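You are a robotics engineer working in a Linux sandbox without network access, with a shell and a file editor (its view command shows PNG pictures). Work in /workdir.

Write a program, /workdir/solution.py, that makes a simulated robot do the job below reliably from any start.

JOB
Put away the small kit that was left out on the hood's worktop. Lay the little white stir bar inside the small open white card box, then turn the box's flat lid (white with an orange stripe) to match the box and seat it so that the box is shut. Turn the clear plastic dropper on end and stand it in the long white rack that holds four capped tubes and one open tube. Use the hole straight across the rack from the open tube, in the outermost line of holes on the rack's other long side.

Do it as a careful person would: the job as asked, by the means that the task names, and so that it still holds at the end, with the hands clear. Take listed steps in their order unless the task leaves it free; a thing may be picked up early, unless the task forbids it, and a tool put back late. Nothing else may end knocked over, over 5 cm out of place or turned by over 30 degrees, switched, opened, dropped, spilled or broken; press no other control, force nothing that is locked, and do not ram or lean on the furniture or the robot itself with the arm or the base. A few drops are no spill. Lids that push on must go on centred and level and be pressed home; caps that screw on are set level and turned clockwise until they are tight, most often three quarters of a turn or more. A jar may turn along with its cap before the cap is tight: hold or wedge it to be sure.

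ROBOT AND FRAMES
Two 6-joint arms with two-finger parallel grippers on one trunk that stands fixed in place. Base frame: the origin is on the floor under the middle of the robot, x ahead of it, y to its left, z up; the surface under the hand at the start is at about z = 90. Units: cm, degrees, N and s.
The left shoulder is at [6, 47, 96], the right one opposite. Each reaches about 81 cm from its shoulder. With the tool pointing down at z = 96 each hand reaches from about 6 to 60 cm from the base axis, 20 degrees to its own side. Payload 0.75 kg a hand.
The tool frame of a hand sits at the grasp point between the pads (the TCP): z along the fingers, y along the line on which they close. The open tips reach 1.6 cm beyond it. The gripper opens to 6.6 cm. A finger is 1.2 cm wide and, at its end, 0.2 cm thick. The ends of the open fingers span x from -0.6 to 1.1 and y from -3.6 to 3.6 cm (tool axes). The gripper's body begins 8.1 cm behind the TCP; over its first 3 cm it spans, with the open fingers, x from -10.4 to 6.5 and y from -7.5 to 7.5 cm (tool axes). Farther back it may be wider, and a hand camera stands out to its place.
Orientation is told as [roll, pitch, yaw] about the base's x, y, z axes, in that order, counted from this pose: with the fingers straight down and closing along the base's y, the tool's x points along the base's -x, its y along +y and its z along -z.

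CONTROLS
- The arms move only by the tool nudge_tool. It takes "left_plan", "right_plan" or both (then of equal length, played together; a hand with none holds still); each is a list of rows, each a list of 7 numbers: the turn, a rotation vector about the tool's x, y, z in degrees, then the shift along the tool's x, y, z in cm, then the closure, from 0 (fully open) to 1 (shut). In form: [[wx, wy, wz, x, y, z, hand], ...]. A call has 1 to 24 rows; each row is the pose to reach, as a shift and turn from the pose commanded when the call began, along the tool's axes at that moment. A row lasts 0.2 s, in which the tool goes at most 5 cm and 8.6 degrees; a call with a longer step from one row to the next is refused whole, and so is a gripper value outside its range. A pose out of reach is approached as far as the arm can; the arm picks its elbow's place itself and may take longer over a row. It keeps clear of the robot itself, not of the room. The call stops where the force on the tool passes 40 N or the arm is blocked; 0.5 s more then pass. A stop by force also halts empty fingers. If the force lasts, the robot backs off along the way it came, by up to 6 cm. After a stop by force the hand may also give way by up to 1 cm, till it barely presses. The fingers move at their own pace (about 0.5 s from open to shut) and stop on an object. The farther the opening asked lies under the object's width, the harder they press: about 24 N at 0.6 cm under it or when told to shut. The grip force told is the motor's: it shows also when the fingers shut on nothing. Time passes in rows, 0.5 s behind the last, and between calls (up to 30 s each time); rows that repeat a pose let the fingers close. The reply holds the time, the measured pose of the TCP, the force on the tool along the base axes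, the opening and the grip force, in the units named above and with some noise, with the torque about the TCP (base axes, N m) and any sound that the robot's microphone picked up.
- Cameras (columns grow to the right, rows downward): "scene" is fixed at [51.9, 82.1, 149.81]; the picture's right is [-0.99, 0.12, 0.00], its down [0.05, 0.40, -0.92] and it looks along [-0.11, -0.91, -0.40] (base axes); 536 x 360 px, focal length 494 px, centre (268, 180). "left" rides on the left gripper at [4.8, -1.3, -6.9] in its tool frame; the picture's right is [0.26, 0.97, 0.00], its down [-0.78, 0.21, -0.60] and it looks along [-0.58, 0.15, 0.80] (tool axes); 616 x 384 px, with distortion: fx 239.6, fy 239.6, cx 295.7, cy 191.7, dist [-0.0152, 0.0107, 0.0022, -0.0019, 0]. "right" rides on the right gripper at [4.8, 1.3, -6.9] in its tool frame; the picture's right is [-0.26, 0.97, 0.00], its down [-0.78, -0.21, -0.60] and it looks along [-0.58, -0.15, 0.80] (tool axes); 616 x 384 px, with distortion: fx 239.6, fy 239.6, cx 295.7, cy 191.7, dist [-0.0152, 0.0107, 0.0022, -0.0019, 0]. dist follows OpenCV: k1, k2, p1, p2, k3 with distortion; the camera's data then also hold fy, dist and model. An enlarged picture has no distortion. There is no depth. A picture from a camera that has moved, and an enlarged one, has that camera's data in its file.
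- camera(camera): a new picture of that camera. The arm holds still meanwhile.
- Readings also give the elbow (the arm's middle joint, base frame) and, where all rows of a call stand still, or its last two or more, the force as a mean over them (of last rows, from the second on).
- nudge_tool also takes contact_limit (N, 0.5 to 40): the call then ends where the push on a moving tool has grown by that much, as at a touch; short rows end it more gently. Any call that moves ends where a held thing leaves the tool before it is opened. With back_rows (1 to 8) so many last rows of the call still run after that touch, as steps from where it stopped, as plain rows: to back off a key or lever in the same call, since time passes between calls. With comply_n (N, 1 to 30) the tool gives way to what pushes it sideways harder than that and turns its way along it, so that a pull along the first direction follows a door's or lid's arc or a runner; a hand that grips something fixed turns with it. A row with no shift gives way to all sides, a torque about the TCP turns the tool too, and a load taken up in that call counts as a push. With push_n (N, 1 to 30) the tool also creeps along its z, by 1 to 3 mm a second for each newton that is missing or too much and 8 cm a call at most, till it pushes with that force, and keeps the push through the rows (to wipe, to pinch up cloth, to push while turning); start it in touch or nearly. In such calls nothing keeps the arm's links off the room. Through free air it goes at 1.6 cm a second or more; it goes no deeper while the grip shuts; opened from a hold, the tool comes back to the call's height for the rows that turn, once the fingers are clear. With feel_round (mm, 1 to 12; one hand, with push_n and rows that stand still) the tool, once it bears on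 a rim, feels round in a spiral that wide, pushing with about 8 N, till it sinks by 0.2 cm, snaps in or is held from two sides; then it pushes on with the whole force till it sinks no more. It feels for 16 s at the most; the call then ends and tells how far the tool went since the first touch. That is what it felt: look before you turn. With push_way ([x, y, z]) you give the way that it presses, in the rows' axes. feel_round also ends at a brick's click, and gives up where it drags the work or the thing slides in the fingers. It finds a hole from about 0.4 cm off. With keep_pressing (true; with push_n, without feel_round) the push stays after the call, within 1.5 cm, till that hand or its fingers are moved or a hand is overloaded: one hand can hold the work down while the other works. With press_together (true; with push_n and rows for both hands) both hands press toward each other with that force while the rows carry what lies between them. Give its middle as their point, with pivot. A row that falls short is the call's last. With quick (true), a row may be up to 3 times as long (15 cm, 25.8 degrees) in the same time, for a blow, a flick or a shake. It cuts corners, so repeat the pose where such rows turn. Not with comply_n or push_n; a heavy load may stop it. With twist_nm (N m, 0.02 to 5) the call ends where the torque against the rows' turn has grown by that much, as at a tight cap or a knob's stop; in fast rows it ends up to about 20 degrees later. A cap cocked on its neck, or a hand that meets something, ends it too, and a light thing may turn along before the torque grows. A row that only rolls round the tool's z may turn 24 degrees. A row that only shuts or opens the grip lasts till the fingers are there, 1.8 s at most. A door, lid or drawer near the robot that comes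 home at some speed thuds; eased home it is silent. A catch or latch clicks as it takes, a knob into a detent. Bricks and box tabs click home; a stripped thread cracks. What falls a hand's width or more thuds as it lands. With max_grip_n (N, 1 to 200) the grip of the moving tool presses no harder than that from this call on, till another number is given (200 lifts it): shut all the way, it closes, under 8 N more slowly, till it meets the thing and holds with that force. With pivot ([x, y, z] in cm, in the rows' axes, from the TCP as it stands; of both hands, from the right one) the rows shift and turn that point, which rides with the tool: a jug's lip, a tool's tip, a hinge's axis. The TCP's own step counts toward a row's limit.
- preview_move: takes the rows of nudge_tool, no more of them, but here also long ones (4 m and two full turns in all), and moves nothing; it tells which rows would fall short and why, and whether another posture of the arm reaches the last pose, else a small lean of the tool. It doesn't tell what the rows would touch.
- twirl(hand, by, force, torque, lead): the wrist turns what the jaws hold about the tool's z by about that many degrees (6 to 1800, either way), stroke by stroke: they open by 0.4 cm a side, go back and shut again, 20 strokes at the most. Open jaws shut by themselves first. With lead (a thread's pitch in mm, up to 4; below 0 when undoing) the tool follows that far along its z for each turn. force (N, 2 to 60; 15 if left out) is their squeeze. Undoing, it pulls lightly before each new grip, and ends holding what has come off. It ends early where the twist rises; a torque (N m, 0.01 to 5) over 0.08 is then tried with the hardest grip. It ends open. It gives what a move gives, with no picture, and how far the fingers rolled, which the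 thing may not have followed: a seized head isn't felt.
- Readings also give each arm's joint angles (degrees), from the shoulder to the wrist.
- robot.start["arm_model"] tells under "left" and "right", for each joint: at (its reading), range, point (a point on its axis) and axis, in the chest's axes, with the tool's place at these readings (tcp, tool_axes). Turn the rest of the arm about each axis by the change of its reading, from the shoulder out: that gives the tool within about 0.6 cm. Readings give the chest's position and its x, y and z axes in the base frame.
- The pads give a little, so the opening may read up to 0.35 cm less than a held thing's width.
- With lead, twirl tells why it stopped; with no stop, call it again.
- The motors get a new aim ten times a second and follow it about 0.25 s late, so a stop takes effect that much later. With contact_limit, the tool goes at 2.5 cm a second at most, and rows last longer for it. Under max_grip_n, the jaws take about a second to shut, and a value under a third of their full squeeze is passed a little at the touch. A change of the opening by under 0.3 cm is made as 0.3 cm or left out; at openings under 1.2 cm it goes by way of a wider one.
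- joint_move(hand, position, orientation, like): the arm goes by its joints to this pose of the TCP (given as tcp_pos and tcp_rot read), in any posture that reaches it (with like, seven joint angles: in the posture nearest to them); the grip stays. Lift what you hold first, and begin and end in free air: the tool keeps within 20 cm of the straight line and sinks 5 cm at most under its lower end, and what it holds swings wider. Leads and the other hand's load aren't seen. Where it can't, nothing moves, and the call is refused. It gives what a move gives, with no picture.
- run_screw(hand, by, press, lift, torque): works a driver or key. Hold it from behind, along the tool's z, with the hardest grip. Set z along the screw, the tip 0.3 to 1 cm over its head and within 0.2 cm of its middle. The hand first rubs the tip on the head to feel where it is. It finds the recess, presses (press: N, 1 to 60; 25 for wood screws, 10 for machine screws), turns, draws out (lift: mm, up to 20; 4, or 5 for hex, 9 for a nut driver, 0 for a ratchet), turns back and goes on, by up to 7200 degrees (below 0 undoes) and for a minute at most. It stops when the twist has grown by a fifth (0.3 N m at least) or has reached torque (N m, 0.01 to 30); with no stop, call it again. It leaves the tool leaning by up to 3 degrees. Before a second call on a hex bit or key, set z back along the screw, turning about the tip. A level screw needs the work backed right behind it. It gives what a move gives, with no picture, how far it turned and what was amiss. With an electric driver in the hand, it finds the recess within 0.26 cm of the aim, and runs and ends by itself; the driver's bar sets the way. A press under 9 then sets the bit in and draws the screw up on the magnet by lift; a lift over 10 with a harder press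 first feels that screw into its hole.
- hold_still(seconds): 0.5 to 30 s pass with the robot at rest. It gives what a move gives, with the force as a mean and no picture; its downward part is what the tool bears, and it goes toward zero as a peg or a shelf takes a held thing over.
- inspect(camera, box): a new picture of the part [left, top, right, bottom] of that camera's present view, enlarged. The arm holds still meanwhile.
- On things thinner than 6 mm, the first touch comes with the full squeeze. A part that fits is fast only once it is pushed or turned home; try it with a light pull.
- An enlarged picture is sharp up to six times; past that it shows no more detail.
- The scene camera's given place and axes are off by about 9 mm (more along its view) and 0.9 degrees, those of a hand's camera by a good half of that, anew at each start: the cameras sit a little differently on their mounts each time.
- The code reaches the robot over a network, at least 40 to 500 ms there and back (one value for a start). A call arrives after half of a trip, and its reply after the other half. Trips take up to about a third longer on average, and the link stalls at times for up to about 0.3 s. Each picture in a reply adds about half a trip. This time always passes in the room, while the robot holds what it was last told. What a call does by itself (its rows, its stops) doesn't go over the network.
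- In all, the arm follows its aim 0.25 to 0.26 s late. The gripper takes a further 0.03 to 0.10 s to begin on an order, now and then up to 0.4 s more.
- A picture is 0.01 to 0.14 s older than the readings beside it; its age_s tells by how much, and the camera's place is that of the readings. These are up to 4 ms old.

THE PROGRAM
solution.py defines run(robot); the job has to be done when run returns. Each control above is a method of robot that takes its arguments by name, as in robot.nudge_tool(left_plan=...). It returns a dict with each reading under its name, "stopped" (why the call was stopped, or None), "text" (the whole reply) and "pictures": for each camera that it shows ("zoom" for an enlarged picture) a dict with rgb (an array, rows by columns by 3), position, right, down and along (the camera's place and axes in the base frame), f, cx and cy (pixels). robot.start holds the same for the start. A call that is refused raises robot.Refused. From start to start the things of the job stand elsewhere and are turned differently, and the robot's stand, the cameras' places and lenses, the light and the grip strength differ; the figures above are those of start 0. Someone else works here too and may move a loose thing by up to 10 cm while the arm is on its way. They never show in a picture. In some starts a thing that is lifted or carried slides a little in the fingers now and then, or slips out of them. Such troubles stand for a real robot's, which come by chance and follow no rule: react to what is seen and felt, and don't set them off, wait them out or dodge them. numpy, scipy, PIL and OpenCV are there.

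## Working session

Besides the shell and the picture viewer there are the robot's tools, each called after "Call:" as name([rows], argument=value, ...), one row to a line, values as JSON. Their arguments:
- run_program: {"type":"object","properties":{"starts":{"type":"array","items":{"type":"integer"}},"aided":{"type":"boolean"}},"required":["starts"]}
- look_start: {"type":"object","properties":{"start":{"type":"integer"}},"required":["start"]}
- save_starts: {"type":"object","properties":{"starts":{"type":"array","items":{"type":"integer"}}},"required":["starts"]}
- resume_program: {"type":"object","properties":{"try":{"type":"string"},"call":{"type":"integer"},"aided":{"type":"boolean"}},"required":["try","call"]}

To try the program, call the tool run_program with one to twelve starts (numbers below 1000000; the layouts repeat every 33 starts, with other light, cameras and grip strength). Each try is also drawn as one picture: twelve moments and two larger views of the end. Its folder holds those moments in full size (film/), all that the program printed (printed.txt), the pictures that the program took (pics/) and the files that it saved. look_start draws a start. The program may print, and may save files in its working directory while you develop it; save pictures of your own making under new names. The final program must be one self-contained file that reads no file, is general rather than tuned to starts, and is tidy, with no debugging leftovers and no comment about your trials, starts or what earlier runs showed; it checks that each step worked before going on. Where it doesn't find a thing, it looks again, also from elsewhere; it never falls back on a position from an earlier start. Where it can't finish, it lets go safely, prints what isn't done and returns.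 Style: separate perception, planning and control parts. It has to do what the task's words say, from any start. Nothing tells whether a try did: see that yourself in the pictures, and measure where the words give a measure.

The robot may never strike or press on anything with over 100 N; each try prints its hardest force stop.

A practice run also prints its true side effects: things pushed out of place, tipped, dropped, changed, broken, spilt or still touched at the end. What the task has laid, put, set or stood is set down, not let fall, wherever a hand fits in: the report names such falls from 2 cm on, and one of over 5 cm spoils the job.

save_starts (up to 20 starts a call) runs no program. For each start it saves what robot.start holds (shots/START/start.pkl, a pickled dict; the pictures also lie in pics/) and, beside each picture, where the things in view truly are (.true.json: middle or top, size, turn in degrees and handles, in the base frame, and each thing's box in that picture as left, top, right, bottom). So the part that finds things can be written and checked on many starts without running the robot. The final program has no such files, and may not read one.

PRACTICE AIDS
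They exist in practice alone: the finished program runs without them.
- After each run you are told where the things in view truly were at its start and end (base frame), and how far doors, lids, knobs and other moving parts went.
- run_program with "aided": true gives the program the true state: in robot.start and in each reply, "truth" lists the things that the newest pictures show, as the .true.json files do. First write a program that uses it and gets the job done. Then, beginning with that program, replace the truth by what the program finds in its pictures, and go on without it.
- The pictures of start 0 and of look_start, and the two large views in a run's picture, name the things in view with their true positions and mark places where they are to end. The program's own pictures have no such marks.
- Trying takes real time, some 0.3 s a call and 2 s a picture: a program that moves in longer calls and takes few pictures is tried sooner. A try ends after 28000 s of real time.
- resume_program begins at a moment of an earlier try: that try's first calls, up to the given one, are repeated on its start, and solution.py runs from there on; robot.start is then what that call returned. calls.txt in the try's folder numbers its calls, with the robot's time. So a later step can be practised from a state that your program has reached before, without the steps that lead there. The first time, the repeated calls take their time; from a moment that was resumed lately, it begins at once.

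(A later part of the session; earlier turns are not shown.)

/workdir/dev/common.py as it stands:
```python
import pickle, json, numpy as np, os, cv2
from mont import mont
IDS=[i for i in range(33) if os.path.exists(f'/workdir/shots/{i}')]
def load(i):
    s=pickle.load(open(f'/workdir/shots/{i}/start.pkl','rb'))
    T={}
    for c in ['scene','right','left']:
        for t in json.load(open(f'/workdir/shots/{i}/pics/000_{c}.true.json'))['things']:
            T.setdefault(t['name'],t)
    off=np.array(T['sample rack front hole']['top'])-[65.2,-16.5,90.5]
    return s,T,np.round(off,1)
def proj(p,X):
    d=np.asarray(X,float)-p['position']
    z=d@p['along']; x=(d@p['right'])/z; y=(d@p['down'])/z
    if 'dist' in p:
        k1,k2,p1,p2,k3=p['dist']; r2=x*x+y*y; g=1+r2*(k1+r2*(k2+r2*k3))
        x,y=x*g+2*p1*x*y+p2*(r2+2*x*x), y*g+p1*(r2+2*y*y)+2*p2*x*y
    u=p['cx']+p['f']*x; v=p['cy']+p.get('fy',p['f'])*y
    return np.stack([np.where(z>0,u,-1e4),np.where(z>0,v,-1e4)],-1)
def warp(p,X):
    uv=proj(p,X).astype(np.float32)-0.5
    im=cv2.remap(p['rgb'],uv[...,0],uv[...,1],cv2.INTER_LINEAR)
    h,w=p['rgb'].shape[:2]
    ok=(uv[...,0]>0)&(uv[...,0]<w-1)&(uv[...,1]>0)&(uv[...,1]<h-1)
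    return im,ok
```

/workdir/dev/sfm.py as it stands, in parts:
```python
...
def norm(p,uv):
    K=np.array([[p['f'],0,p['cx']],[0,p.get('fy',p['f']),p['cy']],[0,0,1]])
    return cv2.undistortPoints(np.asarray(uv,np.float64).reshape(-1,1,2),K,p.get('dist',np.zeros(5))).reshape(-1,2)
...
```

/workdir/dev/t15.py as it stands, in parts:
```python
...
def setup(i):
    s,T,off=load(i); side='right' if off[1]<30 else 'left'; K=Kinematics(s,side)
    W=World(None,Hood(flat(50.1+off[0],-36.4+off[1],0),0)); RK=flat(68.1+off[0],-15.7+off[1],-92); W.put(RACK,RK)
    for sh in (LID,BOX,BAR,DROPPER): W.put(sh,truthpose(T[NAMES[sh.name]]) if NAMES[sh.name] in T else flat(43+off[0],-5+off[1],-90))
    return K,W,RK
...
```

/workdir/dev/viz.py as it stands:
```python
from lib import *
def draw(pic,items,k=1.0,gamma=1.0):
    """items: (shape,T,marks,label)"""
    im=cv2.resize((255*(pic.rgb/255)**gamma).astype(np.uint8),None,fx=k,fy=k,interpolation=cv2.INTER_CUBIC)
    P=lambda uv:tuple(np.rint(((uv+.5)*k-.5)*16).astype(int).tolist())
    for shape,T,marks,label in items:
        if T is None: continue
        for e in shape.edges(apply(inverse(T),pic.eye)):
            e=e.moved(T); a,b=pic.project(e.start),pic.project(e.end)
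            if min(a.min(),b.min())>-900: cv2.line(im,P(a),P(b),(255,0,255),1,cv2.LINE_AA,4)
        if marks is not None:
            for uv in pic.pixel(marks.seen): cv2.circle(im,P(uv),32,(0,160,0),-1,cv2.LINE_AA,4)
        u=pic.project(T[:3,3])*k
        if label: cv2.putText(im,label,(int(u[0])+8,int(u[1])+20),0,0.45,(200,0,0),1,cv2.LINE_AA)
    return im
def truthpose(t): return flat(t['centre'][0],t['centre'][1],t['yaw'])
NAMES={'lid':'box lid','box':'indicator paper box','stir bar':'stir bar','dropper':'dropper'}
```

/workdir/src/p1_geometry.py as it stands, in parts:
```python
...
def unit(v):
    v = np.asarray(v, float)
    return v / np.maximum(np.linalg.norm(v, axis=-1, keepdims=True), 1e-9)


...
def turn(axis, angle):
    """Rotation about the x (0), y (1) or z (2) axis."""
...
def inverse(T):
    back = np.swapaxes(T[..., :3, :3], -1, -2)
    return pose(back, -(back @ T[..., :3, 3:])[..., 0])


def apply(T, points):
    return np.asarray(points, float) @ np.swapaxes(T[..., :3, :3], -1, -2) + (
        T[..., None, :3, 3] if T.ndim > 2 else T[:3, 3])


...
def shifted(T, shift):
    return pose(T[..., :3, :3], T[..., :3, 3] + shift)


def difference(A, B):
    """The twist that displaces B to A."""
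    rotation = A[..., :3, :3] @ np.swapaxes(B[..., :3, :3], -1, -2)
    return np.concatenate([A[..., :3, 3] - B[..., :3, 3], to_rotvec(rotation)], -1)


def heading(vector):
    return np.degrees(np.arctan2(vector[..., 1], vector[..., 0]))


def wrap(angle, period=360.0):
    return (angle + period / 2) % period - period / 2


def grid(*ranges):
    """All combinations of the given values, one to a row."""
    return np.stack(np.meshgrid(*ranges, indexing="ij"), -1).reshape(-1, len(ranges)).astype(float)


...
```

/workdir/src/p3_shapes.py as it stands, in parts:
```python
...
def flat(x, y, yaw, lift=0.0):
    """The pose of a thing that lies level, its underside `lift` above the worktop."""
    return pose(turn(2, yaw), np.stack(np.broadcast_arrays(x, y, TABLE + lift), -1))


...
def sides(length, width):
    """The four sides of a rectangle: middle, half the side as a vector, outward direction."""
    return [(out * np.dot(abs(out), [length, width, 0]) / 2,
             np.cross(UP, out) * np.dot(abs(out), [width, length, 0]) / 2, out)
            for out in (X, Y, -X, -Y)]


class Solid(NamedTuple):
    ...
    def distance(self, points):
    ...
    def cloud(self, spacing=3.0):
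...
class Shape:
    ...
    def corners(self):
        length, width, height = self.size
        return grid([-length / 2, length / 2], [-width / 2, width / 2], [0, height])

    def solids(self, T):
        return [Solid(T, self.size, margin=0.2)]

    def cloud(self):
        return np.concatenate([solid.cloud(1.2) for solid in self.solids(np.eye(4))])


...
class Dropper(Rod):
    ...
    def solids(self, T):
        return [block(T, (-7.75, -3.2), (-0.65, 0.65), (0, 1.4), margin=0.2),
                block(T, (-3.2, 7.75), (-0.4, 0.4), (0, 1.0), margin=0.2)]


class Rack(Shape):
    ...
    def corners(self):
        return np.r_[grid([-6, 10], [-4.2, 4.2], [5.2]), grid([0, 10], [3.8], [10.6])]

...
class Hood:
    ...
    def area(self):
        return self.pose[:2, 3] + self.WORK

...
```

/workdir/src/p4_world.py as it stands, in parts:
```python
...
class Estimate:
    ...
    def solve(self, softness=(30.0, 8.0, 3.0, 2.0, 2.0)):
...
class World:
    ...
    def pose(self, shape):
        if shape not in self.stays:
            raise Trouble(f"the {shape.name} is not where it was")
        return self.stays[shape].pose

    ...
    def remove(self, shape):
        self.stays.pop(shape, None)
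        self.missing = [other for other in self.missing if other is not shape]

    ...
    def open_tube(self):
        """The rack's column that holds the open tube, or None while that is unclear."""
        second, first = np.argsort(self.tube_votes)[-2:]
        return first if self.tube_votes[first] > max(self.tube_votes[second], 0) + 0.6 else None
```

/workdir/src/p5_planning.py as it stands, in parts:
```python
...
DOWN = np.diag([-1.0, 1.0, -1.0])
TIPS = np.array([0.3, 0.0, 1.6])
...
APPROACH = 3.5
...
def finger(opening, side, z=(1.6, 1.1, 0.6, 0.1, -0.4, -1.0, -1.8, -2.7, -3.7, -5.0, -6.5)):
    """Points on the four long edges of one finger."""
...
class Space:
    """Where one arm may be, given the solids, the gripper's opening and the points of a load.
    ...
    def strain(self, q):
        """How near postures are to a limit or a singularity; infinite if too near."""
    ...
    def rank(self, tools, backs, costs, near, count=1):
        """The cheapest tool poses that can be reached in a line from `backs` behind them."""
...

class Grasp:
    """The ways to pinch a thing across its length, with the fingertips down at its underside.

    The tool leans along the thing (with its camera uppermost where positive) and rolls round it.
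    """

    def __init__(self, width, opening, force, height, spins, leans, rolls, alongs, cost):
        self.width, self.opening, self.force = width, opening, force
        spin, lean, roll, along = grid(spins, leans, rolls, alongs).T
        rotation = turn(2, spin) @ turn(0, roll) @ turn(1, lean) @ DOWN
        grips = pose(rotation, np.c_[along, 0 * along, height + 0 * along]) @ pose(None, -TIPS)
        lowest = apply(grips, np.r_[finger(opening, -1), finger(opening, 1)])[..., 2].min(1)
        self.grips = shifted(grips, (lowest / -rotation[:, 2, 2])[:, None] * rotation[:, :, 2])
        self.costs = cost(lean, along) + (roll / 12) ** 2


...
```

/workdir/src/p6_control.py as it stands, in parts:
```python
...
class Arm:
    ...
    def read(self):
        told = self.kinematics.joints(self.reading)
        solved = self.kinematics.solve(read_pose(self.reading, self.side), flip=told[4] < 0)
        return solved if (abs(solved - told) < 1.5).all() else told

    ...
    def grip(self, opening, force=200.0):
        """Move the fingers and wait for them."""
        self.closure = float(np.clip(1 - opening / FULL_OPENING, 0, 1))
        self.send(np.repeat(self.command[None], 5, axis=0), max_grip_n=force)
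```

```bash
cd /workdir && python - <<'E'
p='src/p5_planning.py'; s=open(p).read()
i=s.index('class Grasp:')
s=s[:i]+'''def downward(tools):
    """The steepest way down that stays in the plane between the fingers."""
    across = tools[..., :3, 1]
    return unit(across * across[..., 2:] - UP)


class Grasp:
    """The ways to pinch a thing across the x of one of its seats, with the fingertips down at it.

    The tool leans along the seat (with its camera uppermost where positive) and rolls round it.
    """

    def __init__(self, width, opening, force, seats, seat_costs, height, lean, roll):
        self.width, self.opening, self.force = width, opening, force
        spin, lean, roll = grid([0, 180], np.arange(-lean, lean + 1, 6), np.arange(-roll, roll + 1, 6)).T
        grips = pose(turn(2, spin) @ turn(0, roll) @ turn(1, lean) @ DOWN, height * UP) @ pose(None, -TIPS)
        lowest = apply(grips, np.r_[finger(opening, -1), finger(opening, 1)])[..., 2].min(1)
        way = downward(grips)
        self.grips = (seats[:, None] @ shifted(grips, way * lowest[:, None] / -way[:, 2:])).reshape(-1, 4, 4)
        self.costs = np.add.outer(seat_costs, (lean / 45) ** 2 + (roll / 12) ** 2).ravel()


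def along(*places):
    return pose(None, np.outer(places, X))


WALLS = np.array([pose(turn(2, heading(half)), middle - BOX.WALL / 2 * out + 1.6 * UP)
                  for middle, half, out in sides(*BOX.size[:2])])
GRASPS = {
    BAR: Grasp(1.0, 2.1, 8.0, along(0), [0], 0.5, 42, 30),
    LID: Grasp(4.2, 5.4, 6.0, along(0, -0.8, 0.8, -1.6, 1.6), [0, 0.3, 0.3, 1.1, 1.1], 0.15, 48, 0),
    DROPPER: Grasp(0.6, 1.7, 7.0, along(1.3, 0.2, -1.0, -2.2, 2.8, 4.2), [0, 0.1, 0.3, 0.5, 0.5, 1], 0.5, 42, 30),
    BOX: Grasp(BOX.WALL, 1.3, 6.0, WALLS, [0, 0, 0, 0], 0.0, 42, 6),
}


class Place:
    """Where a thing is to be put: in or on its `host`, which it nears from `rise` cm above."""
    host, rise = None, 2.0

    def tools(self, world, grips):
        """For each grip, tool poses that hold the thing in place, and their costs."""
        raise NotImplementedError

    def landmarks(self, world):
        return apply(world.pose(self.host), self.host.corners())


class InBox(Place):
    """The bar, as low in the box as the fingers fit."""
    host, rise = BOX, 2.8

    def tools(self, world, grips):
        yaw, pitch, roll = grid([-20, 0, 20, 160, 180, 200], [-12, 0, 12], np.arange(-48, 49, 8)).T
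        goals = pose(turn(2, yaw) @ turn(1, pitch) @ turn(0, roll)) @ inverse(BAR.axis)
        tools = goals @ grips[:, None]
        steps = np.arange(1.6, -2.0, -0.2)
        points = apply(tools, np.concatenate([finger(BAR.size[1] + 0.4, side, steps) for side in (-1, 1)]))
        outside = (abs(points[..., :2]) > np.array(BOX.size[:2]) / 2 - BOX.WALL - 0.15).any(-1)
        needed = (np.where(outside, BOX.size[2] + 0.1, BOX.WALL + 0.1) - points[..., 2]).max(-1)
        resting = BOX.WALL + BAR.size[2] / 2
        height = np.maximum(needed, resting + 0.15 + 1.5 * abs(np.sin(np.radians(pitch))))
        costs = 2 * (height - resting) ** 2 + (wrap(yaw, 180) / 30) ** 2 + (pitch / 20) ** 2
        return (world.pose(BOX) @ shifted(tools, height[..., None] * UP),
                np.where(height - resting < 1.8, costs, np.inf))


class OnBox(Place):
    """The lid on the box: level, or at need leaning on one side of the rim."""
    host = BOX

    def tools(self, world, grips):
        yaw, pitch, roll = grid([0, 180], [-6, 0, 6], np.arange(-18, 19, 3)).T
        pivot = np.c_[np.sign(pitch) * BOX.size[0] / 2, -np.sign(roll) * BOX.size[1] / 2, 0 * yaw]
        goals = (pose(turn(2, yaw), BOX.size[2] * UP) @ pose(turn(1, pitch) @ turn(0, roll), pivot)
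                 @ pose(None, -pivot))
        tools = world.pose(BOX) @ goals @ grips[:, None]
        return tools, np.broadcast_to(0.6 * (abs(roll) + abs(pitch)), tools.shape[:2])


class InRack(Place):
    """The dropper upright, tip down, in the outermost hole across from the open tube."""
    host, rise = RACK, 6.0

    def hole(self, world, height=RACK.FLOOR):
        return apply(world.pose(RACK), RACK.hole(world.open_tube(), 0, height))

    def tools(self, world, grips):
        upright = pose(turn(2, np.arange(0, 360, 6)) @ turn(1, 90), self.hole(world) + DROPPER.TIP * UP)
        tools = upright @ inverse(DROPPER.axis) @ grips[:, None]
        dip, camera_below = np.degrees(np.arcsin(-tools[..., 2, 2])), tools[..., 2, 0] < 0
        return tools, np.where(camera_below & (dip > 5), ((dip - 40) / 15) ** 2, np.inf)


class OnTable(Place):
    """Any of these poses on the worktop; a round thing may be rolled about its axis."""

    def __init__(self, shape, spots, costs):
        rolls = np.arange(-24, 25, 12) if isinstance(shape, Rod) else np.zeros(1)
        axis = getattr(shape, "axis", np.eye(4))
        self.spots = (spots[:, None] @ axis @ pose(turn(0, rolls)) @ inverse(axis)).reshape(-1, 4, 4)
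        self.costs = np.repeat(costs, len(rolls))

    def tools(self, world, grips):
        tools = self.spots @ grips[:, None]
        return tools, self.costs + (np.degrees(np.arcsin(tools[..., 2, 1])) / 12) ** 2


class Planner:
    """Chooses grips and places in the world as it is known."""

    def __init__(self, kinematics, world):
        self.kinematics, self.world = kinematics, world

    def space(self, opening, *but):
        return Space(self.kinematics, self.world.solids(*but), opening, touching=True)

    def placing(self, shape, place, grip, near, stay=None):
        """The cheapest tool pose that puts the thing in its place: (cost, pose), or (inf, None)."""
        (tools,), (costs,) = place.tools(self.world, grip[None])
        if stay is not None:
            costs = costs + 0.1 * np.linalg.norm(difference(tools, stay)[:, 3:], axis=1)
        space = self.space(GRASPS[shape].width + 0.8, shape, None if place.host is RACK else place.host)
        found = space.rank(tools, place.rise * UP, costs, near)
        return (found[0][0], tools[found[0][1]]) if found else (np.inf, None)

    def transfers(self, shape, sources, source_costs, place, near, count=1):
        """The cheapest ways from one of these poses to the place: (cost, source, grip) each."""
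        grasp, space = GRASPS[shape], self.space(GRASPS[shape].opening, shape)
        picks = sources[:, None] @ grasp.grips
        useful = np.flatnonzero(np.isfinite(space.strain(self.kinematics.solve(picks))).any(0))
        if not len(useful):
            return []
        tools, costs = place.tools(self.world, grasp.grips[useful])
        at_least = (costs + space.strain(self.kinematics.solve(tools))).min(1)
        picks = picks[:, useful].reshape(-1, 4, 4)
        found = space.rank(picks, -APPROACH * downward(picks),
                           (source_costs[:, None] + grasp.costs[useful] + at_least).ravel(), near,
                           150 + 3 * count)
        ways, extra = {}, {}
        for cost, i in found:
            source, k = divmod(i, len(useful))
            if len(ways) >= count and cost > sorted(ways.values())[count - 1][0]:
                break
            if k not in extra:
                extra[k] = self.placing(shape, place, grasp.grips[useful[k]], near)[0] - at_least[k]
            if cost + extra[k] < ways.get(source, (np.inf,))[0]:
                ways[source] = (cost + extra[k], source, useful[k])
        return sorted(ways.values())[:count]

    def transfer(self, shape, place, near):
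        """The cost of taking a thing from where it is to the place, and the grip: or (inf, None)."""
        ways = self.transfers(shape, self.world.pose(shape)[None], np.zeros(1), place, near)
        return (ways[0][0], GRASPS[shape].grips[ways[0][2]]) if ways else (np.inf, None)

    def free_spots(self, shape):
        """Level poses on the worktop where the thing lies well clear of all else, and their costs."""
        (x0, y0), (x1, y1) = self.world.hood.area()
        spots = flat(*grid(np.arange(x0 + 3, x1, 3), np.arange(y0 + 3, y1 - 6, 3), np.arange(0, 360, 15)).T)
        points = apply(spots, shape.cloud())
        gap = np.min([solid.distance(points).min(1) for solid in self.world.solids(shape)], axis=0)
        return spots[gap > 1.5], 0.4 * np.maximum(4.5 - gap[gap > 1.5], 0)

    def stopover(self, shape, place, near):
        """Spots on the worktop from which a second grip takes the thing to its place, or None."""
        spots, costs = self.free_spots(shape)
        ways = self.transfers(shape, spots, costs, place, near, 120)
        if not ways:
            return None
        costs, sources, _ = zip(*ways)
        return OnTable(shape, spots[list(sources)], np.array(costs))
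'''
open(p,'w').write(s)
E
cd dev; cat > t13.py <<'E'
from t15 import *
def desc(G):
    return f"lean{np.degrees(np.arcsin(G[2,0])):4.0f} roll{np.degrees(np.arcsin(G[2,1])):4.0f} x{apply(G,TIPS)[0]:4.1f}"
for i in ([int(a) for a in sys.argv[1:]] or IDS):
    K,W,RK=setup(i); W.tube_votes[6]=5; PL=Planner(K,W)
    near=np.array([45,20,60,0,80,0.]); out=f'{i:2d}'; t0=time.time()
    for sh,pl in ((BAR,InBox()),(LID,OnBox()),(DROPPER,InRack())):
        c,G=PL.transfer(sh,pl,near)
        if G is not None:
            t=PL.placing(sh,pl,G,near)[1]; P=t@inverse(G)
            out+=f' | {c:4.1f} {desc(G)}'
            if sh is BAR: out+=f' drop {apply(P,.5*UP)[2]-90.8:.1f}'
            if sh is LID: out+=f' tilt {np.degrees(np.arccos(P[2,2])):2.0f}'
            if sh is DROPPER: out+=f' az {heading(t[:,2]):3.0f}'
        else: out+=' | none'
        if sh is DROPPER and c>4:
            st=PL.stopover(sh,pl,near); c,G=PL.transfer(sh,st,near)
            out+=f' STAGE {st.costs.min():.1f}-{st.costs.max():.1f} '+(f'{c:.1f} {desc(G)}' if G is not None else 'NONE')
        W.remove(sh)
    print(out,f'{time.time()-t0:.0f}s',flush=True)
E
(python t13.py $(seq 0 15) > ../tmp/o1 &  python t13.py $(seq 16 27) 29 30 31 32 > ../tmp/o2; wait; cat ../tmp/o1 ../tmp/o2)
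```

```text
 0 |  1.8 lean   0 roll   0 x 0.0 drop 0.9 |  0.2 lean -12 roll   0 x 0.0 tilt  0 |  6.5 lean  11 roll -18 x 1.3 az -18 STAGE 1.0-1.4 2.0 lean  12 roll   6 x 1.3 9s
 1 |  1.8 lean   0 roll   0 x 0.0 drop 0.9 |  0.2 lean -12 roll   0 x 0.0 tilt  0 |  1.1 lean  30 roll   0 x 1.3 az  -6 1s
 2 |  2.4 lean  18 roll  -6 x 0.0 drop 0.8 |  0.2 lean   0 roll   0 x 0.0 tilt  0 |  1.0 lean  36 roll   0 x 1.3 az -12 1s
 3 |  3.5 lean  18 roll  12 x 0.0 drop 0.9 |  0.2 lean  -6 roll   0 x 0.0 tilt  0 |  1.0 lean  36 roll   0 x 1.3 az -12 1s
 4 |  2.2 lean -18 roll   0 x 0.0 drop 0.8 |  0.9 lean -30 roll   0 x 0.0 tilt  0 | 11.6 lean   5 roll -30 x 1.3 az  -0 STAGE 1.7-5.4 7.1 lean   0 roll  24 x 1.3 9s
16 |  1.8 lean   0 roll   0 x 0.0 drop 0.9 |  0.2 lean -12 roll   0 x 0.0 tilt  0 |  1.2 lean  30 roll   0 x 0.2 az  -0 1s
17 |  1.9 lean  12 roll   0 x 0.0 drop 0.8 |  0.2 lean   0 roll   0 x 0.0 tilt  0 |  4.0 lean  23 roll -18 x 1.3 az -24 STAGE 0.9-1.3 1.4 lean -12 roll   0 x 1.3 9s
18 |  2.2 lean  -6 roll   0 x 0.0 drop 0.9 |  0.9 lean -30 roll   0 x 0.0 tilt  0 |  6.3 lean  27 roll  24 x-2.2 az  30 STAGE 1.1-3.3 6.8 lean  32 roll  24 x-2.2 8s
19 |  1.9 lean -12 roll   0 x 0.0 drop 0.8 |  0.3 lean   6 roll   0 x 0.0 tilt  0 |  1.0 lean  36 roll   0 x 1.3 az   6 1s
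20 |  1.8 lean   0 roll   0 x 0.0 drop 0.9 |  0.2 lean   6 roll   0 x 0.0 tilt  0 |  2.1 lean  29 roll -12 x 1.3 az  -6 1s
21 |  2.9 lean -18 roll  -6 x 0.0 drop 1.0 |  0.8 lean  30 roll   0 x 0.0 tilt  0 | none STAGE 1.6-4.7 7.4 lean -28 roll -18 x 4.2 7s
22 |  2.9 lean -18 roll  -6 x 0.0 drop 0.8 | 19.4 lean  30 roll   0 x-0.8 tilt 19 |  2.2 lean  30 roll   0 x-1.0 az  24 1s
23 |  1.8 lean   0 roll   0 x 0.0 drop 0.9 |  0.3 lean -12 roll   0 x 0.0 tilt  0 |  2.9 lean  18 roll   6 x 1.3 az -12 2s
24 |  2.6 lean  12 roll  -6 x 0.0 drop 1.0 | none |  5.8 lean   6 roll   6 x 1.3 az -18 STAGE 1.0-1.6 1.4 lean -18 roll   0 x 1.3 7s
25 |  2.0 lean  -6 roll   0 x 0.0 drop 0.9 | none |  1.5 lean  24 roll   0 x 1.3 az -24 1s
26 |  4.5 lean  18 roll  -6 x 0.0 drop 1.3 |  5.8 lean  12 roll   0 x 0.8 tilt  6 |  1.4 lean  36 roll   6 x 0.2 az  12 10s
27 |  2.0 lean  -6 roll   0 x 0.0 drop 0.9 |  0.9 lean -30 roll   0 x 0.0 tilt  0 |  8.8 lean   6 roll  18 x 1.3 az   6 STAGE 1.4-5.0 2.5 lean -24 roll  -6 x 1.3 11s
29 |  2.7 lean -18 roll   6 x 0.0 drop 1.0 |  0.9 lean -30 roll   0 x 0.0 tilt  0 |  3.7 lean  29 roll  12 x 1.3 az  18 1s
30 |  1.8 lean   0 roll   0 x 0.0 drop 0.9 |  0.5 lean  18 roll   0 x 0.0 tilt  0 | none STAGE 1.0-1.6 1.5 lean -18 roll   0 x 0.2 11s
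31 |  2.7 lean -18 roll  -6 x 0.0 drop 1.0 | none | none STAGE 1.1-4.1 3.4 lean -24 roll   0 x-1.0 10s
32 |  2.6 lean  12 roll   0 x 0.0 drop 0.8 |  0.6 lean   6 roll   0 x 0.0 tilt  0 |  1.1 lean  36 roll   0 x 1.3 az -72 2s
```

```bash
cd /workdir/dev; python t13.py $(seq 5 15) 2>&1 | tail -15; free -m
```

```text
 5 |  2.2 lean  -6 roll   0 x 0.0 drop 0.9 |  1.0 lean -36 roll   0 x 0.0 tilt  0 |  5.7 lean  17 roll -18 x 1.3 az  12 STAGE 1.5-4.9 4.9 lean   6 roll -18 x 0.2 12s
 6 |  1.8 lean   0 roll   0 x 0.0 drop 0.9 |  0.3 lean -12 roll   0 x 0.0 tilt  0 |  6.5 lean  11 roll -18 x 1.3 az -18 STAGE 1.0-1.6 1.8 lean -24 roll   0 x 1.3 9s
 7 |  2.5 lean   0 roll  -6 x 0.0 drop 1.0 |  0.2 lean   6 roll   0 x 0.0 tilt  0 |  1.1 lean  36 roll   0 x 1.3 az   6 1s
 8 | 13.5 lean -40 roll -18 x 0.0 drop 1.7 | 14.1 lean -48 roll   0 x 0.8 tilt 18 | 11.9 lean   5 roll -30 x 1.3 az   6 STAGE 1.1-2.3 3.6 lean -12 roll -12 x 1.3 7s
 9 |  5.2 lean -12 roll -12 x 0.0 drop 1.2 |  1.0 lean -36 roll   0 x 0.0 tilt  0 | 11.7 lean   5 roll -30 x 1.3 az   6 STAGE 1.1-3.9 3.2 lean -12 roll -12 x 1.3 8s
10 |  2.6 lean -18 roll   6 x 0.0 drop 0.8 |  9.1 lean -30 roll   0 x-0.8 tilt  7 |  1.5 lean  30 roll   0 x-1.0 az  24 2s
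11 |  1.9 lean   0 roll   0 x 0.0 drop 0.9 |  0.2 lean  -6 roll   0 x 0.0 tilt  0 |  7.7 lean   6 roll  -6 x-1.0 az -24 STAGE 1.0-1.4 1.8 lean  -6 roll   0 x 0.2 10s
12 |  2.7 lean -18 roll  -6 x 0.0 drop 1.0 |  0.8 lean  30 roll   0 x 0.0 tilt  0 | none STAGE 1.4-5.0 4.2 lean -29 roll -12 x 0.2 8s
13 |  1.9 lean   0 roll   0 x 0.0 drop 0.9 | none |  1.0 lean  36 roll   0 x 1.3 az -12 1s
14 |  4.6 lean   0 roll -24 x 0.0 drop 0.4 |  0.9 lean -36 roll   0 x 0.0 tilt  0 |  1.5 lean  30 roll   0 x-1.0 az  24 1s
15 |  1.8 lean   0 roll   0 x 0.0 drop 0.9 |  0.5 lean -18 roll   0 x 0.0 tilt  0 |  7.6 lean  11 roll -24 x 1.3 az  -6 STAGE 1.0-2.0 3.9 lean  12 roll  12 x-1.0 12s
               total        used        free      shared  buff/cache   available
Mem:            3984         384        3506          13         311        3600
Swap:              0           0           0
```

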